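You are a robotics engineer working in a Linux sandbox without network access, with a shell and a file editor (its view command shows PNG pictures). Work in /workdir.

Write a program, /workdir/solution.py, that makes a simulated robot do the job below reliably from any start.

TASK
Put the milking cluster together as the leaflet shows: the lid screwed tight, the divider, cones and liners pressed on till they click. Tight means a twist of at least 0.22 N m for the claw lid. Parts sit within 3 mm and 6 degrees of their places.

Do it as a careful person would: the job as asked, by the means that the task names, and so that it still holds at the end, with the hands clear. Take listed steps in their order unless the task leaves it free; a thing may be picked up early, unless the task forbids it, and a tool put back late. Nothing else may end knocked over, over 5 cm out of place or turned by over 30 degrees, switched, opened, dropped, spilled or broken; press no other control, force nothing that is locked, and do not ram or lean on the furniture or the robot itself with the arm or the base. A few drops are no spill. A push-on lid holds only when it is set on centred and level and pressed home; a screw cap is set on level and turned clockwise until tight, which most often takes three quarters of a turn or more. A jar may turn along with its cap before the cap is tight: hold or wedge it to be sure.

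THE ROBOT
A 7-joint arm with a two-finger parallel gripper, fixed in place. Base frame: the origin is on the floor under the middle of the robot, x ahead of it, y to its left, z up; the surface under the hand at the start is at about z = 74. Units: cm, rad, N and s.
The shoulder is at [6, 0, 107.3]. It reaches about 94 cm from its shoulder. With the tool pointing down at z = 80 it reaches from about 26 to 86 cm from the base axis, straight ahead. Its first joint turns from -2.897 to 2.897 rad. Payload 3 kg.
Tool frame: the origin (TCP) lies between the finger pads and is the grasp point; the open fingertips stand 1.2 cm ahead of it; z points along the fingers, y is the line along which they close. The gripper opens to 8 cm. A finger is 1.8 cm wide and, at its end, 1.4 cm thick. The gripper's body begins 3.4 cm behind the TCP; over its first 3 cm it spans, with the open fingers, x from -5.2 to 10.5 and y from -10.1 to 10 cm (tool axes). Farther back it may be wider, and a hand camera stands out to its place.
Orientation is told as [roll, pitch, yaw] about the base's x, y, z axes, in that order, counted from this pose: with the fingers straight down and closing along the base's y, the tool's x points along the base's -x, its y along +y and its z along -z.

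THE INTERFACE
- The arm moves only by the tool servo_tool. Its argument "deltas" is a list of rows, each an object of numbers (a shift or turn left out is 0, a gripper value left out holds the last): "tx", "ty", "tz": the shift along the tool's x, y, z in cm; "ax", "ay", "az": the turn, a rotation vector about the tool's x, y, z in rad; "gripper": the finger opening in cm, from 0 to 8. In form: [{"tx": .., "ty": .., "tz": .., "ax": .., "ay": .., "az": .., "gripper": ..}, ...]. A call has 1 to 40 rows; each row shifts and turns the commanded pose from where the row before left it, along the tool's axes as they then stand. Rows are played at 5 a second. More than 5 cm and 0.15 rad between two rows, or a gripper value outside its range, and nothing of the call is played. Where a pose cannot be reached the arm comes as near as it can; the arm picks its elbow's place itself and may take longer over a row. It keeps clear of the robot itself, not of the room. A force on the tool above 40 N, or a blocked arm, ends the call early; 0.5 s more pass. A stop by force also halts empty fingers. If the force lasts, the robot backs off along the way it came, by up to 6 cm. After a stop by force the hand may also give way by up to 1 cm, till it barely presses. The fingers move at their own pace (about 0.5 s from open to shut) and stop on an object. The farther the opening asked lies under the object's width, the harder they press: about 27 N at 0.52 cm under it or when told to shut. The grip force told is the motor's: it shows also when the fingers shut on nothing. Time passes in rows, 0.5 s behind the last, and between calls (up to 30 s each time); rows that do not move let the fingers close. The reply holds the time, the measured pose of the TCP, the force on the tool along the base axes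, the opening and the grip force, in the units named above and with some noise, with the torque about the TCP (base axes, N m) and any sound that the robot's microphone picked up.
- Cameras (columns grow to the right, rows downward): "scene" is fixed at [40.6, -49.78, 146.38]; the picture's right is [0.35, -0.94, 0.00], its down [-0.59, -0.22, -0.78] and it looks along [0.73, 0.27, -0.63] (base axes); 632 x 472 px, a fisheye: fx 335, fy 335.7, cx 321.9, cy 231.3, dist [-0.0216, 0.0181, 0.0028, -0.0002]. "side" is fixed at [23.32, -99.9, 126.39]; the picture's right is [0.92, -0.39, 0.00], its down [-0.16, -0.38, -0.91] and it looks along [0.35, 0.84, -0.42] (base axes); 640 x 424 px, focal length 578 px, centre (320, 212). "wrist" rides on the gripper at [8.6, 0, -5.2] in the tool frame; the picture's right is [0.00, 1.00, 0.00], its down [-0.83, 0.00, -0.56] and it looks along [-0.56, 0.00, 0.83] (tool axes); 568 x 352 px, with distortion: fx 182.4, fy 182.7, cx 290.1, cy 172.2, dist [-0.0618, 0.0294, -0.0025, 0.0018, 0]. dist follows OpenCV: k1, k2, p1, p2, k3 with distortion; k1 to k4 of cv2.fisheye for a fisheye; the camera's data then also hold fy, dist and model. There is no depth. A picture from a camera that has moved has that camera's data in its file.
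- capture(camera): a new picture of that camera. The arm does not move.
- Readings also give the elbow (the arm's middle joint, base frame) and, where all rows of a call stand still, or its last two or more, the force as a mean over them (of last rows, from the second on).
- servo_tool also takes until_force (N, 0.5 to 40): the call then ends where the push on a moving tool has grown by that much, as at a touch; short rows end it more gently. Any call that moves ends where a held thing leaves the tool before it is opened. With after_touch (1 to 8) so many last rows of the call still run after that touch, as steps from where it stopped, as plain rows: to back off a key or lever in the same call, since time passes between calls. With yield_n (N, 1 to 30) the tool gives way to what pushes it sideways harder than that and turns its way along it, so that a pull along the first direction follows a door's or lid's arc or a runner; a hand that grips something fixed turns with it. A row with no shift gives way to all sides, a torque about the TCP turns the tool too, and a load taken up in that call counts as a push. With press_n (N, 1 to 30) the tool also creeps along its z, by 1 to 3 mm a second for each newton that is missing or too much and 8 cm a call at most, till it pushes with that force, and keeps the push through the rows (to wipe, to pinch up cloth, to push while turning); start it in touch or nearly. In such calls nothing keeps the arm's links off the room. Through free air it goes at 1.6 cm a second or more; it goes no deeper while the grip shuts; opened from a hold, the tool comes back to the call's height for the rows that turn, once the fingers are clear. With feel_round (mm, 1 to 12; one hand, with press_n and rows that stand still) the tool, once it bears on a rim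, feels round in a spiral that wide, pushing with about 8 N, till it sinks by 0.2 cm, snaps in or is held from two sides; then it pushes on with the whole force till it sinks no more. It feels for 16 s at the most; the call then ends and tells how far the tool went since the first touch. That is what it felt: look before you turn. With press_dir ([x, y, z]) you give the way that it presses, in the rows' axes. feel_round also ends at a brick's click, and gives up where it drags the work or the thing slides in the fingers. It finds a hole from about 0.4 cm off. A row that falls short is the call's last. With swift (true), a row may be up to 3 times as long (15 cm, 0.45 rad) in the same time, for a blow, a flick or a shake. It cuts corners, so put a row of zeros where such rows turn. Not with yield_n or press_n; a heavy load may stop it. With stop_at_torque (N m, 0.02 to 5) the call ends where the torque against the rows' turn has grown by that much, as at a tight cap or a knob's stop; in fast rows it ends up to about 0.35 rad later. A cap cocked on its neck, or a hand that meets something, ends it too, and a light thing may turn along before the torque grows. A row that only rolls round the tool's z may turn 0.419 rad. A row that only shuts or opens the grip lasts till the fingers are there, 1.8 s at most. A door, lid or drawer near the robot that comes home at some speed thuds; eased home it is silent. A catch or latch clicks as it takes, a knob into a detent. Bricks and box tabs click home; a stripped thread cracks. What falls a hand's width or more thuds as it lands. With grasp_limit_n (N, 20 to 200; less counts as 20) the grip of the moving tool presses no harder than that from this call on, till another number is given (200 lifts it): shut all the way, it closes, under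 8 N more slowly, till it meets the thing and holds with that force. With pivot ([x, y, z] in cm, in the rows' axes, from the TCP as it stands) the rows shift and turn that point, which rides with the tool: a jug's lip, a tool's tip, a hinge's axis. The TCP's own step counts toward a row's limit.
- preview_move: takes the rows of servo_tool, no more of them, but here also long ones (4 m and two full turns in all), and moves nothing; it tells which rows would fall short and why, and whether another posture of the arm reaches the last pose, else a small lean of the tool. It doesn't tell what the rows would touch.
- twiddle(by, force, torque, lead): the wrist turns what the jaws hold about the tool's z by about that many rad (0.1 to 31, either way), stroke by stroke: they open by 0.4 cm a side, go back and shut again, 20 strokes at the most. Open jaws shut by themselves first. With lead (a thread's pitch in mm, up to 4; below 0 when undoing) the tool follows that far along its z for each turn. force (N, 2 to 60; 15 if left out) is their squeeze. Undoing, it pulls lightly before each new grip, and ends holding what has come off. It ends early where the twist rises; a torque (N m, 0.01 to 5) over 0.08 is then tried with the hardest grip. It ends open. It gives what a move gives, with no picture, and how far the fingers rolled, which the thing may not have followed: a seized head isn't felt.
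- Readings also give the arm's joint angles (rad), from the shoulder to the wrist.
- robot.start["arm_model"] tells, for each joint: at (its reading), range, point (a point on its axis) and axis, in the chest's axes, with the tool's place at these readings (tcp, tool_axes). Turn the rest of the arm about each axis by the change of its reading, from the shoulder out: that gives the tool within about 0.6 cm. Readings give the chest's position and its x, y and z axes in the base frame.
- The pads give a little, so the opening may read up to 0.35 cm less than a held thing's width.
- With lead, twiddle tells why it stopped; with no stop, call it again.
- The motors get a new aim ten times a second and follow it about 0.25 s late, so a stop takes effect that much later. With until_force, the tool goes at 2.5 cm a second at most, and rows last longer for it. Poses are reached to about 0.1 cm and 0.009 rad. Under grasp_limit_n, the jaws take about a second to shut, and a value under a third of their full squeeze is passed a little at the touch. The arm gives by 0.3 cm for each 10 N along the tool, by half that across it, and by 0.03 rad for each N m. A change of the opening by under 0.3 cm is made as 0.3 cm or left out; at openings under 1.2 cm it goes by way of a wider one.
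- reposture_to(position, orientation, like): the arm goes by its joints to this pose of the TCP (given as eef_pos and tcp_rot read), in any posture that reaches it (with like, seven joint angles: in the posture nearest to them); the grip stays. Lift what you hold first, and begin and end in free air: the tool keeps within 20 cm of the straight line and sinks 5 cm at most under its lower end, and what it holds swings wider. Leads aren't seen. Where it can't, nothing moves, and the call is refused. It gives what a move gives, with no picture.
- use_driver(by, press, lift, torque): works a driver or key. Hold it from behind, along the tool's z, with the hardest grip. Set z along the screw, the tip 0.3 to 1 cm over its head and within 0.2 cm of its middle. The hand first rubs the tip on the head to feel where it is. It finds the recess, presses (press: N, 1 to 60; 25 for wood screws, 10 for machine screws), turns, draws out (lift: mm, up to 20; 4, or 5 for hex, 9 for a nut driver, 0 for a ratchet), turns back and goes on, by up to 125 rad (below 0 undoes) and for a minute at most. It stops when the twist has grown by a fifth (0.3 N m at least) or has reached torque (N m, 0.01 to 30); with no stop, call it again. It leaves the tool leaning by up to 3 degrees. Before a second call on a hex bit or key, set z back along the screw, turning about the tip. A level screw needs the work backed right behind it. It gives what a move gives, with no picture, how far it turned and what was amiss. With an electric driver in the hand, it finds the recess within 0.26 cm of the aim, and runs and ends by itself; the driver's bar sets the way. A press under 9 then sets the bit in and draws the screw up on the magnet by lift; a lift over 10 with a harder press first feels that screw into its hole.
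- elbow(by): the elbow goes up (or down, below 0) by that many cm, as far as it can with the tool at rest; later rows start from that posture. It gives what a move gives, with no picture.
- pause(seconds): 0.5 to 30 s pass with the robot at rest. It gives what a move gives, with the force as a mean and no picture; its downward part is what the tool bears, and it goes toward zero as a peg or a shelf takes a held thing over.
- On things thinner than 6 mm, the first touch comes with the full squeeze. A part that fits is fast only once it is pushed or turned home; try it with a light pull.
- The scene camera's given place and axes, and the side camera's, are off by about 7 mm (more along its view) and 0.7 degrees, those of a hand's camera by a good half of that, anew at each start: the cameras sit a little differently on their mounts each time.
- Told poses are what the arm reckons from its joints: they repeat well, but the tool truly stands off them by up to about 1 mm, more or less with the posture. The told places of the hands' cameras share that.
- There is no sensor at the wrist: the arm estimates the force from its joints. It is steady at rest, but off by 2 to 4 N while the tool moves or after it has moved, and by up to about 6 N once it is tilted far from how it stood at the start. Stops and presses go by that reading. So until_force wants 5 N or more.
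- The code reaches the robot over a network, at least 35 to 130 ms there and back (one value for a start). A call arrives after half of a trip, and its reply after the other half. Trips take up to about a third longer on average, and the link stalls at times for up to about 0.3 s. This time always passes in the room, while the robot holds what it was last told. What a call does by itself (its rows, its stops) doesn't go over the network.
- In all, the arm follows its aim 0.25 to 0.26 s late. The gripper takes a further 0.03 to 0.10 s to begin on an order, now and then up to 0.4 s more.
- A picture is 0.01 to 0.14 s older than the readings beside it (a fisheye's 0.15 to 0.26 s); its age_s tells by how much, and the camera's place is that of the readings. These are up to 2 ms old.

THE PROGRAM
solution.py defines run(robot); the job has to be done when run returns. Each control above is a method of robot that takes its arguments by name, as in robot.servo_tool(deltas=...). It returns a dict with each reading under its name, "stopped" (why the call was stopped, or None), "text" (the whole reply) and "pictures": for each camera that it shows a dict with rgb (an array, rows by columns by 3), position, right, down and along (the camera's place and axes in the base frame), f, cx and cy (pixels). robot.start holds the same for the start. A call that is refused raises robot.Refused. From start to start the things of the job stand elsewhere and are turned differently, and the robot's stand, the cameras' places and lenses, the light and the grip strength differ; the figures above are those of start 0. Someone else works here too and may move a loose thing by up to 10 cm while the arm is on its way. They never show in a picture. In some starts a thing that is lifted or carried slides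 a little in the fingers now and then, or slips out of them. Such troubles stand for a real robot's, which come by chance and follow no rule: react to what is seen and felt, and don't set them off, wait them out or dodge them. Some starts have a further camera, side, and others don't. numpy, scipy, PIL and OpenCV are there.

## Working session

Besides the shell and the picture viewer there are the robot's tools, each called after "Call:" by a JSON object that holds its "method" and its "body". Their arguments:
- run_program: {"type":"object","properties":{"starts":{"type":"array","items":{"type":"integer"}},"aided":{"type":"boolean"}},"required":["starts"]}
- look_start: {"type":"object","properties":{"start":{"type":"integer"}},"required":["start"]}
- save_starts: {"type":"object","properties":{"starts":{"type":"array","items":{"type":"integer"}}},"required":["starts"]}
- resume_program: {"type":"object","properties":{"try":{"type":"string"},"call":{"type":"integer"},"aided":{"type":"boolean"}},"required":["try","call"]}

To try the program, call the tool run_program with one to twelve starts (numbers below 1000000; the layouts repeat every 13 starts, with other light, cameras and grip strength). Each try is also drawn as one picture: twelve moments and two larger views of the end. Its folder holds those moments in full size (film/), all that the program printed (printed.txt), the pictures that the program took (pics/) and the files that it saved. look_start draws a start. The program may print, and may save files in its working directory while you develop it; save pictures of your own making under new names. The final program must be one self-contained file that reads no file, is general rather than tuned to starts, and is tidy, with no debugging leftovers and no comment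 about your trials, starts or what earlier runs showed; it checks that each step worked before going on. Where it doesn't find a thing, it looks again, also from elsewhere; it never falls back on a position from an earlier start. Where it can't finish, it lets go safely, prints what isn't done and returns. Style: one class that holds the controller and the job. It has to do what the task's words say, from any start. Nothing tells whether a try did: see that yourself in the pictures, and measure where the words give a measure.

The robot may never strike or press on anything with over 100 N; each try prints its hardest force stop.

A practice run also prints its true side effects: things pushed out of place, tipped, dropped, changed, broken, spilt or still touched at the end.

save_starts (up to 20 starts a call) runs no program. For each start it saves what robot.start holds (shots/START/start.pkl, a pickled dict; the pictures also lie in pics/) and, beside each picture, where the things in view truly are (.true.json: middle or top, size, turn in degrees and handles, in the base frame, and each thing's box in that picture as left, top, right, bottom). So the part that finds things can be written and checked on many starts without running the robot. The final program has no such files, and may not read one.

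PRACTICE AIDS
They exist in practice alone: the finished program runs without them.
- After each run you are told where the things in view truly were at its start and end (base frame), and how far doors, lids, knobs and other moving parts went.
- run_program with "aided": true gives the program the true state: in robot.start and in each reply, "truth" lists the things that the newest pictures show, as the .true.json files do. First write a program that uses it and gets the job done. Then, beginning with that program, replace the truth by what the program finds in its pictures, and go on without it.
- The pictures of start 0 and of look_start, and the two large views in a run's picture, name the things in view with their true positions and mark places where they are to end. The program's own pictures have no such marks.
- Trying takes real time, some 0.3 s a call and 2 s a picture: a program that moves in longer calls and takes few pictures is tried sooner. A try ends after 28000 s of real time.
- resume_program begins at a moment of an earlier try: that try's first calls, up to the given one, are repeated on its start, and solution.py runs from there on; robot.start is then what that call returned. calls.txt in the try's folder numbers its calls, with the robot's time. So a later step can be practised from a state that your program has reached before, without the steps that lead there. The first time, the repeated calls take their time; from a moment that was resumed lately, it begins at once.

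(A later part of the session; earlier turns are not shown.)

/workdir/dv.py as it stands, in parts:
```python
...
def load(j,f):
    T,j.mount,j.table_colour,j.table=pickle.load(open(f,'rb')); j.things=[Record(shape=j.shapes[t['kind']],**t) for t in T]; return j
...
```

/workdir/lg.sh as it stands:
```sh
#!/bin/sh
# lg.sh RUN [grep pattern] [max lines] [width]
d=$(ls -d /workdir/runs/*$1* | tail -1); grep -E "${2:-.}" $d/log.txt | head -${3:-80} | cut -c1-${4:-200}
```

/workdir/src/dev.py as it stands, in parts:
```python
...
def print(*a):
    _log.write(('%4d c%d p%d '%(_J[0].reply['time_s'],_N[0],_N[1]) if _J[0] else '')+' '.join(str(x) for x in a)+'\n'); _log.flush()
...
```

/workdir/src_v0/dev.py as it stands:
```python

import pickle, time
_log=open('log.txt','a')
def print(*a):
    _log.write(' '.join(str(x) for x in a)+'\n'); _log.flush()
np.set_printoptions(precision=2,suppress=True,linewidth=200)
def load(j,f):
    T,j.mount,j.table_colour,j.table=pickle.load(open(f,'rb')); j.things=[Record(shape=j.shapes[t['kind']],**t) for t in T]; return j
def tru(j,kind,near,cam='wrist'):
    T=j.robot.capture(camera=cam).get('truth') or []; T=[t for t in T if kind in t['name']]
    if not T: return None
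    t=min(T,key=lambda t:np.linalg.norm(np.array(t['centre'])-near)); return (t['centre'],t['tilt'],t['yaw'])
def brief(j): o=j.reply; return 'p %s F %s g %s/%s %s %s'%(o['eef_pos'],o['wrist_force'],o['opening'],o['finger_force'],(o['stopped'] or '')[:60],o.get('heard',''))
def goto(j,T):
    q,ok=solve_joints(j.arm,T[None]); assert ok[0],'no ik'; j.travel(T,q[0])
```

```bash
cd /workdir && cat src/job5.py src/dev.py
```

```text
    # ------------------------------------------------------------ the steps

    def mount_part(self, task):
        """Sets the held part on its seat and, where the grip allows it, makes it fast."""
        thing, step = self.held, STEPS[self.held.kind]
        placing = self.bring(task)
        above = step.entry - step.let_go
        self.slide(raised(placing.tool, above + 2))
        view = self.picture()
        self.check_hold(view)
        claw = Thing('claw', self.claw.shape, self.claw.pose); claw.slack = LEVEL; judge(fit([claw], [view], (3, 2, 1.5), self.things[1:]), self.table_colour); print('  claw', claw.pose[:2, 3], (claw.pose - self.claw.pose)[:2, 3], 'e%.2f' % claw.edges)  # dbg
        tool = placing.goal @ inverse(self.in_hand)
        self.settle(raised(tool, above + 0.4))
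        rest = self.at_rest()
        if step.let_go:
            self.slide(tool, 0.3, until_force=9)
        else:
            self.push(rest, 7, tool[2, 3] - 0.3)
        print('  lowered %.2f' % (self.tool[2, 3] - tool[2, 3]), brief(self), true_hold(self))  # dbg
        if thing.kind in ('divider', 'cone', 'shell') and self.tool[2, 3] > tool[2, 3] + 0.55:
            self.command('servo_tool', deltas=[{'tz': 0.0}] * 3, press_n=10, feel_round=6,
                         press_dir=(-self.tool[2, :3]).tolist())
            print('  felt', self.reply.get('the tool went since the first touch'), brief(self))  # dbg
        if thing.kind in ('divider', 'cone'):
            thing.fast = self.click(rest, tool[2, 3] - 0.5)
        thing.seat, self.held = task.seat, None
        if thing.kind == 'lid':
            thing.fast = self.tighten()
        self.let_go(max(placing.opening, self.opening))
        self.inspect(thing)

    def tighten(self):
        """Screws down the lid between the fingers; tells whether it ended tight."""
        for _ in range(3):
            reply = self.command('twiddle', by=12, force=30, torque=0.4, lead=3)
            print('  twiddle', reply.get('fingers rolled'), brief(self))  # dbg
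            if 'rose to the torque' in reply['text']:
                return True
        return False

    def inspect(self, thing):
        """Sees how a part sits on its seat. One that sits wrongly counts as loose again, one too high as not fast."""
        kind, seat = thing.kind, thing.seat
        thing.pose = pose(seat[:3, 3], turn(UP * yaw_of(thing.pose)))
        slack = LEVEL if kind == 'ball' else LOOSE
        views = self.look_at(middle(thing), (0,), 18, 0.1) if kind == 'ball' else [self.picture()]
        if kind in ('seal', 'lid', 'shell'):
            views += self.look_at(middle(thing), (-0.6, 0.6) if kind == 'shell' else (-1.3, 1.3), 17, 0.8, thing)
        for more in ((-1.6, 0, 1.6), None):
            self.refine(thing, views, (8, 6, 4, 3, 2, 1.5), slack)
            self.find_nipples(thing, views, slack)
            off, tilt = middle(thing) - seat[:3, 3] - UP * thing.shape.middle[2], tilt_of(thing.pose)
            twist = abs(wrapped(yaw_of(inverse(seat) @ thing.pose), NIPPLES[kind])) if kind in NIPPLES else 0
            print('  inspect', say(thing), off, true_pose(self, thing))  # dbg
            there = in_sight(thing) and np.linalg.norm(off[:2]) < 0.7 and tilt < (25 if kind == 'seal' else 12)
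            if not more or there and abs(off[2]) < 0.7 and (kind != 'shell' or thing.nipples > 30):
                break
            views += self.look_at(middle(thing), more, 20, 0.6, thing)
            thing.pose = pose(seat[:3, 3], turn(UP * yaw_of(thing.pose)))
        if not there and not thing.fast:
            thing.seat = None
            raise Trouble(f'the {kind} is not on its seat', seat[:3, 3])
        if kind == 'shell' and (twist > 0.055 or off[2] > 0.4) and thing.failures < 3:
            thing.seat, thing.failures = None, thing.failures + 1
            return
        if kind in ('ball', 'shell'):
            thing.fast = True
        elif kind in ('seal', 'lid') and (off[2] > 0.28 or tilt > 5):
            thing.fast = False
        thing.pose = pose(seat[:3, 3], turn(UP * yaw_of(thing.pose)))

    def press_on(self, thing):
        """Presses a part home with the fingertips."""
        opening, top, loose = {'seal': (5.45, 0.4, 1.3), 'divider': (0.6, 2.2, 1.2), 'cone': (1.3, 4.3, 1.8),
                               'liner': (2.4, 9.7, 0.8)}[thing.kind]
        home = raised(thing.seat, top + FINGERTIP)
        tool = self.reach_down(spun(raised(home, loose), 24) @ pose(0, TOOL_DOWN), opening - 0.6, opening, thing)
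        self.settle(tool)
        rest = self.at_rest()
        if thing.kind == 'seal':
            self.push(rest, 15, home[2, 3] - 0.3)
            thing.fast = True
        else:
            thing.fast = self.click(rest, home[2, 3] - 0.5)
        print('  pressed %.2f' % (self.tool[2, 3] - home[2, 3]), thing.fast)  # dbg
        self.slide(backed(tool, HOVER), 1.2)
        self.inspect(thing)

    def screw_again(self, lid):
        """Slackens a lid that is not tight and home, and screws it down anew."""
        tool = self.reach_down(spun(raised(lid.seat, 1.7), 24) @ pose(0, TOOL_DOWN), 6, 8, lid)
        self.slide(tool, 0.5, until_force=9)
        self.command('twiddle', by=-3, force=45, lead=-3)
        lid.fast = self.tighten()
        self.let_go(8)
        self.inspect(lid)

    def move_rack(self, rack, goals):
        """Slides the rack over the table to the first of some poses that leaves room for it and the hand."""
        holds = np.array([pose((0, y, 8.1), leaning(yaw, lean)) for y in np.arange(-10, 11, 2.5)
                          for yaw in (-np.pi / 2, np.pi / 2) for lean in (0, -0.2, 0.2)])
        others = self.obstacles(rack)
        starts = {option.index: option for option in self.rate(rack.pose @ holds, 7, 8, others)}
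        choices = []
        for rank, goal in enumerate(goals):
            way = [pose(share * (goal - rack.pose)[:3, 3]) @ rack.pose for share in np.linspace(0.15, 1, 8)]
            points = carried(np.array(way), rack.shape.points)
            swept = [thing for thing in others if gaps(points, [thing]).min()
                     < min(0.5, gaps(apply(rack.pose, rack.shape.points), [thing]).min() - 0.7)]
            if all(map(self.movable, swept)):
                for end in self.rate(goal @ holds, 7, 8, others):
                    if end.index in starts:
                        start = starts[end.index]
                        choices.append(Record(start=start, end=end, goal=goal, blockers=swept + start.blockers + end.blockers,
                                              cost=0.2 * rank + start.cost + end.cost + abs(holds[end.index, 1, 3]) / 10
                                              + np.abs(start.back - end.back).max()))
        choice = min(choices, key=self.effort, default=None)
        if not choice:
            raise Trouble('there is no room to slide the rack')
        if choice.blockers:
            return self.clear_away(choice.blockers[0], rack)
        print('rack', rack.pose[:3, 3], choice.goal[:3, 3], holds[choice.end.index, :3, 3])  # dbg
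        self.grip(8)
        self.travel(backed(choice.start.tool, HOVER), choice.start.back)
        self.settle(backed(choice.start.tool, 3))
        self.slide(choice.start.tool, 0.5, until_force=7)
        self.grip(0)
        print('  gripped', brief(self))  # dbg
        if not 6.4 < self.opening < 7.3:
            raise Trouble('the fingers missed the rack', middle(rack))
        start, left = self.tool, rack.pose
        self.rack_home = left if self.rack_home is None else self.rack_home
        self.slide(choice.goal @ inverse(left) @ start, 0.5, until_force=25)
        print('  slid', brief(self))  # dbg
        rack.pose, rack.moves = self.tool @ inverse(start) @ left, rack.moves + 1
        rack.pose = pose((*rack.pose[:2, 3], self.table), turn(UP * yaw_of(rack.pose)))
        self.grip(8)
        self.slide(backed(self.tool, HOVER), 1.2)
        self.search((left + rack.pose)[:3, 3] / 2 + (left - rack.pose)[:3, 3] * 0.4)

    def clear_away(self, thing, waiting=None):
        """Moves a thing that is in the way of another, or first what is in its own way."""
        self.waiting += filter(None, [waiting])
        print('clear', say(thing))  # dbg
        if thing.kind == 'rack':
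            toward = unit((self.arm.points[0] - thing.pose[:3, 3]) @ thing.pose[:3, :3] * (1, 0, 0))
            return self.move_rack(thing, [thing.pose @ pose(toward * far + (0, aside, 0))
                                          for far in (15, 12, 9) for aside in (0, -3, 3)])
        plan = self.plan(thing, self.spare_task(thing))
        if not plan:
            thing.moves += 1
            raise Trouble(f'the {thing.kind} cannot be moved out of the way')
        self.carry_out(plan)

    def carry_out(self, plan):
        thing = plan.thing
        print('plan', say(thing), 'seat' if plan.task.seat is not None else 'spare', 'cost %.1f' % plan.cost, sayg(plan.grasp), [t.kind for t in plan.blockers])  # dbg
        if plan.blockers:
            return self.clear_away(plan.blockers[0], thing)
        try:
            self.pick(thing, plan.grasp)
            if plan.task.seat is None:
                self.set_down(plan.task)
            else:
                self.mount_part(plan.task)
        except Trouble:
            thing.failures += 1
            raise

    def loose(self, *kinds):
        """The parts of these kinds that are not on the claw yet, the nearest to it first."""
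        return sorted((thing for thing in self.things if thing.kind in kinds and thing.seat is None),
                      key=lambda thing: np.linalg.norm(middle(thing) - middle(self.claw)))

    def install(self, kind, seat):
        """Takes the next step towards having a part of this kind on the seat."""
        task, plans = self.seat_task(kind, seat), []
        for thing in self.loose(kind):
            plans += filter(None, [self.plan(thing, task)])
            if any(self.effort(plan) < 2.5 for plan in plans):
                break
        if not any(self.effort(plan) < 4 or set(plan.blockers) - set(plan.grasp.blockers) for plan in plans):
            for thing in self.loose(kind):
                for plan in filter(None, [self.plan(thing, self.spare_task(thing))]):
                    plan.cost += 3 + 3 * thing.moves
                    plans.append(plan)
        if not plans:
            raise Trouble(f'no {kind} can be taken')
        self.carry_out(min(plans, key=self.effort))

    def walled_in(self):
        """A loose part near the claw that will be hard to take once the parts before it are mounted."""
        present, order = self.things, list(STEPS)
        for thing in self.loose(*order):
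            if np.linalg.norm(middle(thing) - middle(self.claw)) < 26 and not thing.moves and not thing.failures:
                before = order[:order.index(thing.kind)]
                self.things = [other for other in present if other.kind not in before]
                self.things += [Thing(kind, self.shapes[kind], seat, seat) for kind in before for seat in self.seats(kind)]
                later = self.free_grasps(thing, False)
                self.things = present
                if not later or self.effort(later[0]) > 2.5:
                    now = self.free_grasps(thing, False)
                    if now and (not later or self.effort(later[0]) > min(grasp.cost for grasp in now) + 1.5):
                        return thing

    def advance(self):
        """Does the next thing that is to be done; tells whether there was any."""
        self.waiting = []
        if not any(thing.seat is not None for thing in self.things):
            thing = self.walled_in()
            if thing:
                self.clear_away(thing)
                return True
        for kind in STEPS:
            mounted = [thing for thing in self.things if thing.kind == kind and thing.seat is not None]
            for thing in mounted:
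                if not thing.fast and thing.presses < 3:
                    thing.presses += 1
                    (self.screw_again if kind == 'lid' else self.press_on)(thing)
                    return True
            for seat in self.seats(kind):
                if not any(np.allclose(thing.seat, seat) for thing in mounted):
                    if self.loose(kind):
                        self.install(kind, seat)
                    else:
                        self.search()
                        if not self.loose(kind):
                            raise Trouble(f'a {kind} is nowhere to be seen')
                    return True
        for rack in self.things:
            if rack.kind == 'rack' and self.rack_home is not None and np.linalg.norm(rack.pose - self.rack_home) > 1.5:
                self.move_rack(rack, [self.rack_home])
                return True
        return False

    def recover(self, trouble):
        """Frees the hand after a trouble, and looks at what has changed."""
        if self.held:
            self.lift()
            self.set_down(self.spare_task(self.held))
        else:
            if self.reply['finger_force'] > 3:
                self.grip(min(8, self.opening + 2))
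            if self.room(apply(self.tool, self.balls()[:, :3]), self.balls()[:, 3], self.things)[0] < 2.5:
                self.slide(backed(self.tool, 6), 1.2)
        self.grip(8)
        self.search(trouble.place)

    def run(self):
        trouble, troubles = None, 0
        for _ in range(90):
            if troubles > 15:
                break
            try:
                if trouble:
                    self.recover(trouble)
                    trouble = None
                if self.extent is None:
                    self.survey()
                if not self.advance():
                    break
            except (Trouble, self.robot.Refused) as error:
                trouble, troubles = error if isinstance(error, Trouble) else Trouble(str(error)), troubles + 1
                print('TROUBLE', trouble, trouble.place, brief(self))  # dbg
        print('END', troubles, self.reply['time_s'])  # dbg

import pickle, time, traceback
_log=open('log.txt','a'); _J=[None]; _N=[0,0]
def print(*a):
    _log.write(('%4d c%d p%d '%(_J[0].reply['time_s'],_N[0],_N[1]) if _J[0] else '')+' '.join(str(x) for x in a)+'\n'); _log.flush()
np.set_printoptions(precision=2,suppress=True,linewidth=200)
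def say(t): return '%s %s t%.0f y%.0f e%.2f c%.2f m%.2f'%(t.kind,middle(t).round(2),tilt_of(t.pose),np.degrees(yaw_of(t.pose)),t.edges,t.tint,t.merit)+(' n%.0f'%t.nipples if t.kind in NIPPLES else '')
def sayg(g): return 'w%.1f d%.1f lean%.0f tilt%.0f'%(g.width,g.depth,np.degrees(np.arctan2(np.hypot(*g.hold[:2,2]),-g.hold[2,2]))*(1 if g.hold[2,0]<=0 else -1),np.degrees(np.arccos(min(1,-g.tool[2,2]))))
def _near(j,t):
    T=[q for q in getattr(j.robot,'last_truth',None) or [] if q['name'].endswith(t.kind)]
    return min(T,key=lambda q:np.linalg.norm(np.array(q['centre'])-middle(t)),default=None)
def true_pose(j,t):
    q=_near(j,t)
    if not q: return ''
    c=apply(t.pose,t.shape.middle if t.kind=='shell' else UP*t.shape.middle[2])
    return '| true-est %s tilt %d yaw %d'%((np.array(q['centre'])-c).round(2),q['tilt'],q['yaw'])
def true_hold(j): return true_pose(j,j.held) if j.held else ''
def brief(j): o=j.reply; return 'p %s F %s g %s/%s %s %s'%(o['eef_pos'],o['wrist_force'],o['opening'],o['finger_force'],(o['stopped'] or '')[:70],o.get('heard',''))
def goto(j,T):
    q,ok=solve_joints(j.arm,T[None]); assert ok[0],'no ik'; j.travel(T,q[0])
class Spy:
    def __init__(s,r): s.r=r; s.start=r.start; s.Refused=r.Refused; s.last_truth=None
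    def __getattr__(s,n):
        def call(**k):
            _N[0]+=1; o=getattr(s.r,n)(**k); _N[1]+=n=='capture'
            if 'truth' in o: s.last_truth=o['truth']
            if n=='capture' and _J[0]:
                j=_J[0]; pickle.dump(dict(p=_N[1],truth=o.get('truth'),opening=j.opening,tool=j.tool,in_hand=j.in_hand,width=j.width,held=j.held and j.held.kind),open('shots.pkl','ab'))
            if o.get('heard') not in (None,'snap'): print('  HEARD',o['heard'])
            for key in o:
                if 'reach' in key: print('  REACH',str(o[key])[:120])
            return o
        return call
def dump(j,f):
    pickle.dump(dict(things=[{k:v for k,v in vars(t).items() if k!='shape'} for t in j.things],mount=j.mount,table_colour=j.table_colour,extent=j.extent,rack_home=j.rack_home,N=list(_N)),open(f,'wb'))
def undump(j,f):
    d=pickle.load(open(f,'rb')); j.things=[]
    for v in d.pop('things'): t=Thing(v['kind'],j.shapes[v['kind']],v['pose']); vars(t).update(v); j.things.append(t)
    _N[:]=d.pop('N'); vars(j).update(d); j.claw=j.things[0]; return j
class Logged(ClusterAssembly):
    def advance(s):
        dump(s,'state%04d.pkl'%_N[0]); return ClusterAssembly.advance(s)
def run(robot):
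    if 'arm_model' not in robot.start: robot.start['arm_model']=None
    j=Logged(Spy(robot)); _J[0]=j
    try: j.run()
    except Exception: print(traceback.format_exc())
```

```bash
cd /workdir && cat src/parts.py src/search.py src/hand.py
```

```text
# ---------------------------------------------------------------- the parts

SPIGOTS = [np.array([x, y, 0]) * 6.4 for x, y in ((1, 1), (1, -1), (-1, 1), (-1, -1))]
DIAGONALS = [unit(spigot) for spigot in SPIGOTS]
LINER = [(0, 0), (0.85, 0), (1.27, 1), (1.41, 5.8), (1.8, 6.1), (1.8, 7), (2.7, 7), (2.7, 9.3), (2.33, 9.7), (1.05, 9.7),
         (1.05, 7), (0, 7)]


def claw_pieces():
    pieces = [block((-8.8, -8.8, 0), (8.8, 8.8, 0.45)),
              turned([(0, 0.45), (2.2, 0.45), (2.2, 2.3), (2.85, 3.3), (2.85, 4.5), (2.47, 4.5), (2.47, 5.5),
                      (2.22, 5.5), (2.22, 3.3), (1.2, 2.2), (0, 2.2)], facets=32),
              rod((-2.5, 0, 1.67), (-8, 0, 1.67), 0.65)]
    pieces += [turned([(0, 3.55), (1.28, 3.55), (1.28, 4.05), (0.6, 4.05), (0.6, 5.5), (0.5, 5.6), (0, 5.6)],
                      pose(spigot)) for spigot in SPIGOTS]
    hose = ((2.3, 3.0), (5.5, 1.2), (8.0, 1.2), (9.05, 2.2), (9.05, 3.5))
    for way in DIAGONALS:
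        path = [way * r + UP * z for r, z in hose]
        pieces += [rod(start, end, 0.65) for start, end in zip(path, path[1:])]
    return pieces


def make_shapes():
    arc = np.linspace(0, np.pi, 9)
    shapes = {
        'ball': [turned(np.c_[np.sin(arc).round(6), 1 - np.cos(arc)], facets=16)],
        'seal': [turned([(2.55, 0), (2.95, 0), (2.95, 0.4), (2.55, 0.4)], facets=32)],
        'lid': [turned([(0, 1.8), (2.6, 1.8), (2.6, 0), (3, 0), (3, 1.8), (2.2, 2.7), (0.9, 3.05), (0.48, 3.05),
                        (0.48, 4), (0, 4)])],
        'divider': [turned([(0, 0), (1.3, 0), (1.3, 2.2), (0, 2.2)])]
        + [rod(way * 1.2 + UP * 0.75, way * 2.2 + UP * 0.75, 0.27) for way in DIAGONALS],
        'cone': [turned([(0.6, 0), (1.15, 0), (1.15, 2.22), (1.8, 2.22), (1.8, 2.5), (1.37, 2.5), (1.37, 4.3),
                         (0.6, 4.3)])],
        'shell': [turned([(1.5, 0), (1.86, 0), (1.86, 2.3), (2.14, 2.6), (2.14, 11.8), (1.81, 11.8), (1.81, 2.6),
                          (1.5, 2.3)]), rod((2.0, 0, 4.6), (3.1, 0, 3.85), 0.27)],
        'liner': [turned(LINER)]}
    shapes = {kind: make_shape(pieces) for kind, pieces in shapes.items()}
    shapes['claw'] = make_shape(claw_pieces(), drawn=7)
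    shapes['board'] = make_shape(
        [block((-4.9, -13.9, 0), (4.9, 13.9, 0.8)), turned([(0.6, 0.8), (1, 0.8), (1, 1.1), (0.6, 1.1)], pose((0, 1.43, 0)))]
        + [block((-3.45, y - 0.3, 0.8), (3.45, y + 0.3, 1.6)) for y in (7.16, 10.76)], spacing=1)
    shapes['rack'] = make_shape(
        [block((-3.45, -16.5, 7.55), (3.45, 16.5, 7.95)), block((-4.4, -16.5, 0), (4.4, 16.5, 0.35))]
        + [block((-3.45, y, 0.35), (3.45, y + 0.35, 7.55)) for y in (-16.5, 16.15)]
        + [turned([(0, 7.6), (1.85, 7.6), (1.85, 7.96), (0, 7.96)], pose((0, 8.46 * k, 0)), 12)
           for k in (-1.5, -0.5, 0.5, 1.5)], spacing=1)
    sheet = pose((-9.6, 0, 0.3), turn((0, 0.51, 0)))
    shapes['leaflet'] = make_shape(
        [block((0, -21, 0), (0.25, 21, 30), sheet), block((-9.5, -21, 0), (9.6, 21, 0.25)),
         block((0, -20.6, 0.6), (1.2, 20.6, 29.6), sheet)], spacing=1.5, cell=0.4, drawn=2)
    return shapes


# For each kind: how many there are, its colour, into how many headings a full turn is cut, and the ways it
# may rest as (tilt in degrees, height of the cross-section by which it is recognised).
KINDS = {'claw': (1, 'slate', 72, [(0, 0.3)]),
         'rack': (1, None, 72, [(0, 7.8)]),
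         'leaflet': (1, 'pale', 72, [(0, 0.15)]),
         'board': (1, 'pale', 72, [(0, 0.6)]),
         'shell': (4, 'dark', 1, [(0, 11.6), (90, 2.1), (180, 11.6)]),
         'liner': (4, 'dark', 1, [(78, 1.9), (0, 8.8), (180, 1.5)]),
         'lid': (1, 'blue', 1, [(0, 1.5), (150, 2.5)]),
         'cone': (4, 'amber', 1, [(0, 2.8), (90, 1.6), (180, 1.5)]),
         'seal': (1, 'red', 1, [(0, 0.2)]),
         'ball': (1, 'orange', 1, [(0, 1.0)]),
         'divider': (1, 'dark', 1, [(0, 1.6), (180, 0.8), (90, 1.4)])}
FIXTURES = ('claw', 'rack', 'leaflet', 'board')
NIPPLES = {'shell': 2 * np.pi, 'divider': np.pi / 2}
SHELVES = np.array([0, 0.45, 0.8, 1.6])

# The leaflet's steps in their order. Each has its places on the claw and the height of the part's foot there; above
# that, the heights at which it meets its mate and at which the hand lets go; and how many degrees the hand may lean.
STEPS = {kind: Record(places=SPIGOTS if KINDS[kind][0] == 4 else [np.zeros(3)], home=home, entry=entry, let_go=let_go,
                      lean=lean)
         for kind, home, entry, let_go, lean in (('ball', 2.2, 3.3, 3.3, 40), ('seal', 4.5, 1.0, 1.35, 32),
                                                 ('lid', 4.9, 0.6, 0, 0), ('divider', 7.9, 1.0, 0, 16),
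                                                 ('cone', 4.0, 1.6, 0, 16), ('shell', 6.5, 1.8, 0, 24),
                                                 ('liner', 11.3, 7.0, 3.2, 96))}


# ---------------------------------------------------------------- finding things

FLAT = np.array([1, 1, 1e-4, 1e-5, 1e-5, 0.3])
LOOSE = np.array([1, 1, 1, 0.3, 0.3, 0.3])
ROUND = np.array([1, 1, 1, 1e-5, 1e-5, 1e-5])
LEVEL = np.array([1, 1, 1e-4, 1e-5, 1e-5, 1e-5])
IN_REACH = (30, 108, -76, 76)


def table_colour(views, height):
    grid = np.stack(np.meshgrid(np.arange(42, 90, 2), np.arange(-45, 45, 2), height), -1).reshape(-1, 3)
    pixels = [project(view, grid) for view in views]
    return np.median(np.vstack([sample(view.rgb, at)[sample(view.free, at) > 0.99] for view, at in zip(views, pixels)]), 0)


def colour_share(rgb, colour, table):
    """How well each pixel has the named colour, judged against the table top's."""
    tones = np.log((rgb + 12) / (table + 12))
    light, red, blue = tones[..., 1], tones[..., 0] - tones[..., 1], tones[..., 2] - tones[..., 1]
    cool = blue - red
    margins = {'amber': (-0.3 - blue, -0.05 - red - 0.6 * blue),
               'orange': (-0.2 - blue, red + 0.6 * blue + 0.05),
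               'red': (red + 0.45 * blue - 0.1, blue + 0.15),
               'blue': (cool - 0.66,),
               'slate': (cool - 0.41, 0.68 - cool),
               'pale': (cool - 0.13, 0.45 - cool, (light + 0.4) / 3),
               'dark': (-0.15 - light / 3, 0.43 - cool, np.maximum(cool - 0.1, -0.4 - light / 3))}
    return np.clip(0.5 + np.min(margins[colour], 0) / 0.08, 0, 1).astype(np.float32)


def edge_directions(image, faint):
    """Edges as doubled-angle vectors, of length near 1 where they are clear."""
    along, across = (np.atleast_3d(cv2.Sobel(image, cv2.CV_32F, *order)) / 8 for order in ((1, 0), (0, 1)))
    vectors = np.dstack([(along ** 2 - across ** 2).sum(2), 2 * (along * across).sum(2)])
    return vectors / ((along ** 2 + across ** 2).sum(2, keepdims=True) + faint ** 2)


def plane_evidence(views, grid, colour, table):
    """The colour and the edges that the views agree on in a level grid of points."""
    total, count = np.zeros(grid.shape[:2] + (3,), np.float32), np.full(grid.shape[:2], 0.1, np.float32)
    for view in views:
        pixels = project(view, grid)
        sight = view.camera[:3, 3] - grid
        weight = cv2.erode(sample(view.free, pixels), None) * np.maximum(unit(sight)[..., 2], 0) ** 3
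        total[..., 1:] += weight[..., None] * edge_directions(sample(cv2.blur(view.tone, (2, 2)), pixels), 0.35)
        if colour:
            total[..., 0] += weight * sample(colour_share(view.rgb, colour, table), pixels)
        count += weight
    return total / count[..., None]


def resting(shape, tilt, heading):
    """The shape's pose when it rests so, with its middle over the origin."""
    rotation = turn(UP * heading) @ turn((0, np.radians(tilt), 0))
    middle = UP * shape.middle[2] @ rotation.T
    return pose((-middle[0], -middle[1], -(shape.points @ rotation[2]).min()), rotation)


def section_kernel(shape, rest, height, cell, solid):
    """What plane_evidence should look like round a thing that rests so."""
    steps = np.arange(-int(shape.reach / cell) - 4, int(shape.reach / cell) + 5) * cell
    plane = np.stack(np.broadcast_arrays(steps[:, None], steps[None], height), -1)
    inside = distance(shape, apply(inverse(rest), plane)) < 0.08
    filled = ndimage.binary_fill_holes(inside) if solid else inside
    around = ndimage.binary_dilation(filled, iterations=3) & ~ndimage.binary_dilation(filled)
    edges = edge_directions(cv2.GaussianBlur(inside.astype(np.float32), None, 0.8), 0.2)
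    return np.dstack([filled / filled.sum() - 0.6 * around / around.sum(),
                      edges / np.linalg.norm(edges, axis=2).sum()]).astype(np.float32)


def proposals(kind, shape, rests, views, area, floors, table, cell=0.4):
    """Likely poses of such a thing within the area (x0, x1, y0, y1), the best first."""
    xs, ys = np.arange(area[0], area[1], cell), np.arange(area[2], area[3], cell)
    found = []
    for tilt, height in rests:
        count = KINDS[kind][2] if tilt % 180 == 0 else 24
        colour = None if (kind, tilt) == ('shell', 90) else KINDS[kind][1]
        poses = [resting(shape, tilt, 2 * np.pi * k / count) for k in range(count)]
        kernels = [section_kernel(shape, rest, height, cell, kind != 'seal') for rest in poses]
        for floor in floors:
            grid = np.stack(np.broadcast_arrays(xs[:, None], ys[None], floor + height), -1)
            layers = cv2.split(plane_evidence(views, grid, colour, table))
            scores = np.array([sum(cv2.filter2D(layer, -1, kernel[..., k], borderType=cv2.BORDER_CONSTANT)
                                   for k, layer in enumerate(layers)) for kernel in kernels])
            best = scores.max(0)
            for i, j in np.argwhere((best == ndimage.maximum_filter(best, 7)) & (best > 0.15)):
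                found.append((best[i, j], pose((xs[i], ys[j], floor)) @ poses[scores[:, i, j].argmax()]))
    return sorted(found, key=lambda entry: -entry[0])


class Thing:
    """Something on the table. A part has a `seat` once it is on the claw, and is `fast` once it is fully home."""

    def __init__(self, kind, shape, where, seat=None):
        self.kind, self.shape, self.pose, self.seat, self.fast = kind, shape, where, seat, False
        self.slack = LOOSE
        self.edges = self.tint = self.belief = self.merit = self.nipples = 0.0
        self.moves = self.failures = self.presses = 0


def middle(thing):
    return apply(thing.pose, UP * thing.shape.middle[2])


def tilt_of(frame):
    return np.degrees(np.arccos(np.clip(frame[2, 2], -1, 1)))


def yaw_of(frame):
    return np.arctan2(frame[1, 0] - frame[0, 1], frame[0, 0] + frame[1, 1])


def clash(thing, other):
    """Whether two things claim the same space."""
    apart = np.linalg.norm(middle(thing) - middle(other))
    if apart > thing.shape.reach + other.shape.reach:
        return False
    return (thing.kind == other.kind and apart < 1.8) or any(
        distance(a.shape, apply(inverse(a.pose) @ b.pose, np.vstack([b.shape.points[::3], b.shape.middle]))).min() < -0.8
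        for a, b in ((thing, other), (other, thing)))


def judge(lines, table):
    """Notes in the thing how well its fitted outlines lie on edges and enclose the right colour, from 0 to 1."""
    thing = lines[0].thing
    agree = np.concatenate([(np.minimum(2 * line.clear, 1) * (np.abs(edge_rows(line)[0]) < 0.9))[line.rim & ~line.nipple]
                            for line in lines])
    thing.edges = thing.tint = agree.sum() / (len(agree) + (150 if thing.kind in FIXTURES else 4))
    if len(agree) and thing.kind not in (*FIXTURES, 'shell'):
        depth = 0.6 if thing.kind == 'seal' else 2
        inside = np.concatenate([sample(line.view.rgb, line.pixels - depth * line.normals)[line.rim & ~line.nipple]
                                 for line in lines])
        thing.tint = colour_share(inside, KINDS[thing.kind][1], table).sum() / (len(inside) + 1)
    thing.belief = np.sqrt(thing.edges * thing.tint)
    return thing.belief


def in_sight(thing):
    """Whether a thing that was expected in a close view is there, in spite of shade and glare."""
    return thing.edges > 0.42 and thing.tint > 0.12


def turn_to_nipples(thing, views, others):
    """Turns a thing about its axis to where its nipples show best; gives how clearly they show there."""
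    start, marks = thing.pose, []
    poses = [start @ pose(0, turn(UP * angle)) for angle in np.arange(0, NIPPLES[thing.kind], 0.07)]
    for thing.pose in poses:
        lines = [find_edges(outline(thing, view, others, thing.shape.piece > 0), 2) for view in views]
        marks.append(sum((line.clear * np.exp(-(line.shift / 1.3) ** 2) - 0.25)[line.rim].sum() for line in lines))
    thing.pose = poses[np.argmax(marks)]
    return max(marks)


# ---------------------------------------------------------------- the hand

CAMERA = np.array([8.6, 0, -5.2])
CAMERA_LEAN = 0.596
FINGERTIP = 1.2
HOVER = 8


def leaning(yaw, lean=0.0):
    """The tool pointing down, turned by yaw and leaning by lean away from its camera."""
    return turn(UP * yaw) @ turn((0, -lean, 0)) @ TOOL_DOWN


def viewpoint(point, azimuth, tilt, away):
    """The tool pose from which the camera looks at a point, tilted from straight down towards the azimuth."""
    along = np.array([np.sin(tilt) * np.cos(azimuth), np.sin(tilt) * np.sin(azimuth), -np.cos(tilt)])
    rotation = leaning(azimuth, tilt - CAMERA_LEAN)
    return pose(point - away * along - rotation @ CAMERA, rotation)


def hand_balls(opening):
    """Balls (x, y, z, radius) in the tool frame that cover fingers, body, camera and wrist."""
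    balls = [(0, y, z, 2.5) for y in np.linspace(-7.9, 7.9, 7) for z in (-5.5, -7.6)]
    balls += [(8.7, 0, -5.5, 2.5), (6.2, 0, -6.8, 1.4), (4, 0, -8, 1.4), (0, 7, -13, 2.8)]
    balls += [(0, 0, z, 5) for z in range(-12, -30, -4)]
    gap = opening / 2
    for side in (-1, 1):
        balls += [(0, side * 9, -4.6, 1.6), (-4, side, -5.4, 1.8), (-4, side, -7.2, 1.8),
                  (0, side * (gap + 1.1), -1.6, 1), (0, side * (gap + 1.5), -2.8, 1.3)]
        balls += [(x, side * (gap + y), 0.9, 0.3) for x in (-0.6, 0.6) for y in (0.3, 1.1)]
        balls += [(x, side * (gap + 0.7), z, 0.7) for x in (-0.25, 0.25) for z in (0.4, -0.6)]
    return np.array(balls)


def forearm_balls(arm, frames):
    """Centres (n, 4, 3) of balls of 6.5 cm radius along the forearm."""
    elbow, wrist = (frames[:, k, :3, :3] @ arm.points[k] + frames[:, k, :3, 3] for k in (3, 5))
    return elbow[:, None] + np.linspace(0.4, 1, 4)[:, None] * (wrist - elbow)[:, None]


def carried(frames, points):
    """Points, fixed in each of many frames, as an (n, m, 3) array."""
    return points @ frames[:, :3, :3].transpose(0, 2, 1) + frames[:, None, :3, 3]


def gaps(points, things, limit=10):
    """Distance from each point to the nearest of the things, up to a limit."""
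    nearest = np.full(points.shape[:-1], float(limit))
    for thing in things:
        local = apply(inverse(thing.pose), points)
        near = ((local > thing.shape.low - limit) & (local < thing.shape.high + limit)).all(-1)
        nearest[near] = np.minimum(nearest[near], distance(thing.shape, local[near]))
    return nearest


# Grips of each kind: height of the grip point, its distance from the axis, the width there, how far it lies
# ahead of the TCP, by how many degrees the jaws are twisted from square, and a cost. From ROUGH on, a grip
# only serves to bring the thing to a handier place.
ROUGH = 2
GRIPS = {'ball': [(1.0, 0, 2.0, 0.4, 0, 0), (1.0, 0, 2.0, 0.7, 0, 0.5)],
         'seal': [(0.2, side * 2.75, 0.4, depth, 0, cost) for side in (-1, 1) for depth, cost in ((0.75, 0), (1.1, 1))],
         'lid': [(1.0, 0, 6.0, 0.4, 0, 0), (1.1, 0, 6.0, 0.8, 0, 0.6)],
         'divider': [(1.7, 0, 2.6, 0.7, 0, 0), (2.0, 0, 2.6, 0.8, 0, 1), (1.1, 0, 2.6, 0.4, 0, 2)],
         'cone': [(3.5, 0, 2.74, 0.35, 0, 0), (3.6, 0, 2.74, 0.7, 0, 0.5), (2.35, 0, 3.6, 0.3, 0, 2)],
         'shell': [(10.3, 0, 4.28, 0, 0, 0), (10.6, 0, 4.28, 0.6, 0, 0.5), (6.8, 0, 4.28, 0, 0, 2)],
         'liner': [(8.3, 0, 5.4, 0, 0, 0), (8.3, 0, 5.4, 0.7, 0, 0.4), (8.3, 0, 5.2, 1.9, 0, 2), (4.4, 0, 2.8, 0.6, 0, 2)]
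         + [(8.3, 0, 5.9, depth, twist, 2.2 + depth / 2) for twist in (-35, -18, 18, 35) for depth in (0.5, 1.6)]
         + [(8.35, 0, 2.7 + abs(twist - 90) / 20, 3.15, twist, 3 + abs(twist - 90) / 20) for twist in (75, 90, 105)]}


def grasps_of(thing, exact):
    """Ways to take a thing with the fingers pointing more or less down.

    `hold` is the tool's pose in the thing's frame; a round thing's frame is taken to be turned to suit the grasp."""
    most = STEPS[thing.kind].lean if exact else 120
    angles = np.array([(yaw, lean) for yaw in range(0, 360, 10) for lean in range(-most, most + 1, 8)])
    spins, leans = (Rotation.from_euler('ZY', angles * keep, degrees=True).as_matrix() for keep in ((1, 0), (0, -1)))
    grasps = []
    for height, offset, width, depth, twist, cost in GRIPS[thing.kind]:
        for (yaw, lean), spin, leant in zip(angles, spins, leans) if cost < ROUGH or not exact else ():
            if thing.pose[2, :3] @ spin @ leant[:, 2] > 0.5 and (depth < 2 or abs(abs(lean) - 90) < 20):
                hold = backed(pose((0, offset, height), leant @ TOOL_DOWN @ turn(UP * np.radians(twist))), depth)
                unseen = {'shell': np.cos(np.radians(yaw)) > -0.5, 'liner': lean < 0}.get(thing.kind, 0)
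                grasps.append(Record(tool=thing.pose @ pose(0, spin) @ hold, width=width, depth=depth, rough=cost >= ROUGH,
                                     hold=pose(0, spin) @ hold if thing.kind in NIPPLES else hold,
                                     cost=cost + 0.8 * exact * unseen))
    return grasps


def spun(frame, count):
    """A frame in so many even turns about its own axis."""
    return np.array([frame @ pose(0, turn(UP * 2 * np.pi * k / count)) for k in range(count)])


def backed(tools, length):
    """Tool poses drawn back along their own axis."""
    return tools @ pose(-length * UP)


def raised(frames, height):
    return pose(height * UP) @ frames
```

```bash
cd /workdir && ./lg.sh 025_start0 '.' 2000 210 | awk '$1>=765 && $1<=1125' | grep -v push | head -50; cat pv.py
```

```text
 771 c607 p78   inspect cone [ 60.63 -14.46  80.15] t2 y45 e0.87 c0.93 m0.84 [ 0.   -0.02 -0.  ] | true-est [-0.03  0.06  0.05] tilt 0 yaw -22
 771 c607 p78 plan shell [ 64.34 -27.09  79.9 ] t0 y-87 e0.77 c0.77 m1.07 n21 seat cost 0.2 w4.3 d0.0 lean0 tilt0 []
 777 c612 p79   track shell [ 64.3  -27.09  79.9 ] t0 y-84 e0.73 c0.73 m1.07 n21 shift 0.04 turn 3.3 | true-est [0.04 0.04 0.  ] tilt 0 yaw 6
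 782 c618 p80   track shell [ 64.29 -27.07  79.9 ] t0 y-84 e0.69 c0.69 m1.07 n21 shift 0.03 turn -0.6 | true-est [ 0.06  0.02 -0.  ] tilt 0 yaw 6
 792 c626 p80   gripped p [64.25, -27.05, 84.33] F [-1.6, -0.4, 0.8] g 4.24/26.8  
 794 c627 p80   lifted [0. 0. 8.] p [64.23, -27.06, 92.33] F [-1.7, 0.1, -2.1] g 4.24/26.9  
 803 c634 p81   hold shell e0.71 [-0.07  0.01  0.05] across 0.04 [-0.   0.1  1.1] | true-est [-0.    0.   -0.02] tilt 0 yaw -90
 803 c634 p81   claw [67.08 -8.03] [0.05 0.01] e0.45
 817 c649 p81   lowered 0.03 p [73.46, -1.65, 90.83] F [-1.9, 1.1, 5.8] g 4.24/27.1   | true-est [-0.    0.05 -0.03] tilt 0 yaw -90
 830 c661 p84   inspect shell [73.47 -1.65 86.38] t0 y178 e0.72 c0.72 m1.07 n37 [ 0.04 -0.02 -0.02] | true-est [-0.02  0.03  0.01] tilt 0 yaw -90
 830 c661 p84 plan shell [ 64.63 -39.23  79.9 ] t0 y-82 e0.76 c0.76 m1.05 n27 seat cost 0.2 w4.3 d0.0 lean0 tilt0 []
 837 c666 p85   track shell [ 64.58 -39.22  79.9 ] t0 y-76 e0.74 c0.74 m1.05 n27 shift 0.05 turn 5.9 | true-est [-0.02 -0.05  0.  ] tilt 0 yaw 9
 842 c672 p86   track shell [ 64.54 -39.25  79.9 ] t0 y-75 e0.77 c0.77 m1.05 n27 shift 0.05 turn 1.0 | true-est [ 0.01 -0.02  0.  ] tilt 0 yaw 9
 851 c679 p86   gripped p [64.53, -39.24, 84.3] F [-0.8, 0.8, 0.7] g 4.16/26.7  
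 853 c680 p86   lifted [0. 0. 8.] p [64.46, -39.21, 92.33] F [-1.5, 0.4, -2.1] g 4.16/26.5  
 861 c687 p87   hold shell e0.78 [-0.19 -0.01 -0.01] across 0.17 [ 0.2 -0.2  0.9] | true-est [ 0.13  0.02 -0.01] tilt 0 yaw -96
 861 c687 p87   claw [67.03 -8.02] [0.   0.02] e0.34
 875 c701 p87   lowered 0.01 p [73.45, -14.42, 90.81] F [-4.1, 1.4, 6.8] g 4.16/26.5   | true-est [ 0.01  0.03 -0.01] tilt 1 yaw -95
 889 c713 p90   inspect shell [ 73.43 -14.46  86.41] t0 y173 e0.81 c0.81 m1.05 n33 [-0.   -0.03  0.01] | true-est [-0.08 -0.   -0.01] tilt 0 yaw -95
 889 c713 p90 plan shell [ 73.43 -14.46  86.41] t0 y173 e0.81 c0.81 m1.05 n33 seat cost 0.1 w4.3 d0.0 lean0 tilt0 []
 893 c717 p91   track shell [ 73.4  -14.46  86.41] t0 y175 e0.70 c0.70 m1.05 n33 shift 0.02 turn 1.4 | true-est [-0.05  0.01 -0.01] tilt 0 yaw -95
 896 c720 p92   track shell [ 73.4  -14.45  86.41] t0 y177 e0.70 c0.70 m1.05 n33 shift 0.01 turn 2.0 | true-est [-0.05  0.02 -0.01] tilt 0 yaw -95
 903 c726 p92   gripped p [73.4, -14.45, 90.8] F [-1.9, 0.5, -0.3] g 4.29/27.2  
 906 c729 p92   HEARD pop
 908 c729 p92 TROUBLE the shell slipped out [ 73.43 -19.92  74.  ] p [73.43, -19.92, 96.45] F [-1.0, 0.0, 0.0] g 0.0/21.6 stopped in row 6: the held thing left the tool; the commanded pose is  pop
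 988 c800 p111   found shell [47.99 68.49 78.33] t92 y-14 e0.36 c0.36 m0.53 n0
1004 c809 p113   confirm shell [48.27 68.34 78.9 ] t92 y-22 e0.29 c0.29 m1.00 n2
1065 c866 p129   found shell [82.3  59.5  78.64] t3 y8 e0.30 c0.30 m0.50 n0
1065 c866 p129   confirm shell [82.3  59.5  78.64] t3 y8 e0.30 c0.30 m1.00 n0
1065 c866 p129 plan shell [ 60.61 -57.26  79.9 ] t0 y80 e0.83 c0.83 m1.02 n99 seat cost 0.2 w4.3 d0.0 lean8 tilt8 []
1075 c871 p130   track shell [ 60.67 -57.29  79.9 ] t0 y80 e0.62 c0.62 m1.02 n99 shift 0.06 turn 0.0 | true-est [-0.16  0.05  0.  ] tilt 0 yaw 172
1081 c877 p131   track shell [ 60.67 -57.25  79.9 ] t0 y80 e0.64 c0.64 m1.02 n99 shift 0.05 turn -0.1 | true-est [-0.17  0.   -0.  ] tilt 0 yaw 172
1091 c886 p131   gripped p [60.67, -57.24, 84.3] F [-2.6, 1.0, -1.1] g 4.27/26.7  
1093 c887 p131   lifted [0. 0. 8.] p [60.64, -57.19, 92.21] F [-1.8, -0.8, -3.1] g 4.27/26.5  
1100 c893 p132   hold shell e0.13 [ 0.33  0.16 -0.44] across 0.20 [-1.4 -3.   1.2] | true-est [ 3.4  -1.24  0.86] tilt 42 yaw -99
1100 c893 p132   claw [67.04 -8.04] [ 0.02 -0.  ] e0.32
1103 c896 p132 TROUBLE the hand did not get to its place [ 73.42 -14.43  93.01] p [73.7, -14.49, 93.9] F [-1.3, -1.1, 1.9] g 4.16/24.1 stopped in row 2: the force on the tool passed its limit at 49 N (the  
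1105 c897 p132   lifted [0. 0. 8.] p [73.64, -14.54, 101.79] F [-1.6, 1.1, -2.7] g 4.16/24.5  
1109 c902 p133   hold shell e0.10 [-2.16 -0.08 -0.71] across 2.26 [  0.8 -16.9   0. ] | true-est [4.08 0.7  1.45] tilt 43 yaw -70
1120 c911 p135   set down shell [64.76 18.94 81.78] t20 y58 e0.09 c0.09 m1.02 n1 | true-est [-6.63  4.22 -5.27] tilt 90 yaw 95
1120 c911 p135 TROUBLE the shell has not stayed where it was put [64.76 18.94 81.78] p [61.96, 16.17, 95.22] F [-1.6, -0.1, -0.6] g 5.24/0.2  
import sys,glob,cv2,numpy as np,os
r=sorted(glob.glob('/workdir/runs/*'+sys.argv[1]+'*'))[-1]; f=sorted(glob.glob(r+'/pics/*wrist.png'),key=lambda s:int(os.path.basename(s).split('_')[0]))
crop=os.environ.get('CROP'); ims=[]
for i in map(int,sys.argv[2:]):
    im=cv2.imread(f[i])
    if crop: im=cv2.resize(im[60:290,175:405],None,fx=float(crop),fy=float(crop),interpolation=cv2.INTER_CUBIC)
    cv2.putText(im,str(i),(4,18),0,.6,(0,0,255),2); ims.append(im)
c=int(os.environ.get('COLS',3)); h,w=ims[0].shape[:2]; M=np.zeros((h*((len(ims)+c-1)//c),w*c,3),np.uint8)
for i,im in enumerate(ims): M[i//c*h:i//c*h+h,i%c*w:i%c*w+w]=im
cv2.imwrite('/workdir/v/a.png',M)
```

```bash
cd /workdir && cat > tr.py <<'E'
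import sys,glob,pickle,numpy as np
r=sorted(glob.glob('/workdir/runs/*'+sys.argv[1]+'*'))[-1]
f=open(r+'/shots.pkl','rb'); S=[]
while True:
    try: S.append(pickle.load(f))
    except EOFError: break
pat=sys.argv[2].split(',')
for s in S:
    if s['p'] in map(int,sys.argv[3:]):
        print('p',s['p'],'; '.join('%s %s t%d y%d'%(q['name'][-12:],np.round(q['centre'],1).tolist(),q['tilt'],q['yaw']) for q in s['truth'] or [] if any(p in q['name'] for p in pat)))
E
python3 tr.py 025_start0 shell,cone 92 93 94; grep -n -E '^ *72[5-9]' runs/025_start0/calls.txt | cut -c1-400; ls runs/025_start0 | grep -v state; CROP=1.6 COLS=4 python3 pv.py 025_start0 92 93 94 95
```

```text
p 92 at cup shell [72.8, -14.4, 86.4] t0 y-95; at cup shell [72.9, -1.6, 86.4] t0 y-90; at cup shell [60.6, -56.7, 79.9] t0 y172; at cup shell [88.1, -41.3, 79.9] t0 y78; r sight cone [73.4, -14.4, 80.2] t0 y-132; r sight cone [73.4, -1.6, 80.2] t0 y-92; r sight cone [60.6, -14.4, 80.2] t0 y-22; r sight cone [60.6, -1.6, 80.2] t0 y-107
p 93 at cup shell [73.2, -16.6, 87.5] t20 y-92; at cup shell [72.9, -1.6, 86.4] t0 y-90; at cup shell [60.6, -56.7, 79.9] t0 y172; at cup shell [88.1, -41.3, 79.9] t0 y78; r sight cone [73.4, -14.5, 80.5] t6 y-126; r sight cone [73.4, -1.6, 80.2] t0 y-92; r sight cone [60.6, -14.4, 80.2] t0 y-22; r sight cone [60.6, -1.6, 80.2] t0 y-107
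p 94 at cup shell [73.2, -16.6, 87.5] t20 y-92; at cup shell [72.9, -1.6, 86.4] t0 y-90; at cup shell [60.6, -56.7, 79.9] t0 y172; at cup shell [88.1, -41.3, 79.9] t0 y78; r sight cone [73.4, -14.5, 80.5] t6 y-126; r sight cone [73.4, -1.6, 80.2] t0 y-92; r sight cone [60.6, -14.4, 80.2] t0 y-22; r sight cone [60.6, -1.6, 80.2] t0 y-107
725:725 902.2 s servo_tool
726:726 903.9 s servo_tool
727:727 904.9 s servo_tool
728:728 906.5 s servo_tool
729:729 908.1 s servo_tool
calls.txt
film
film.png
log.txt
pics
printed.txt
shots.pkl
solution.py
```

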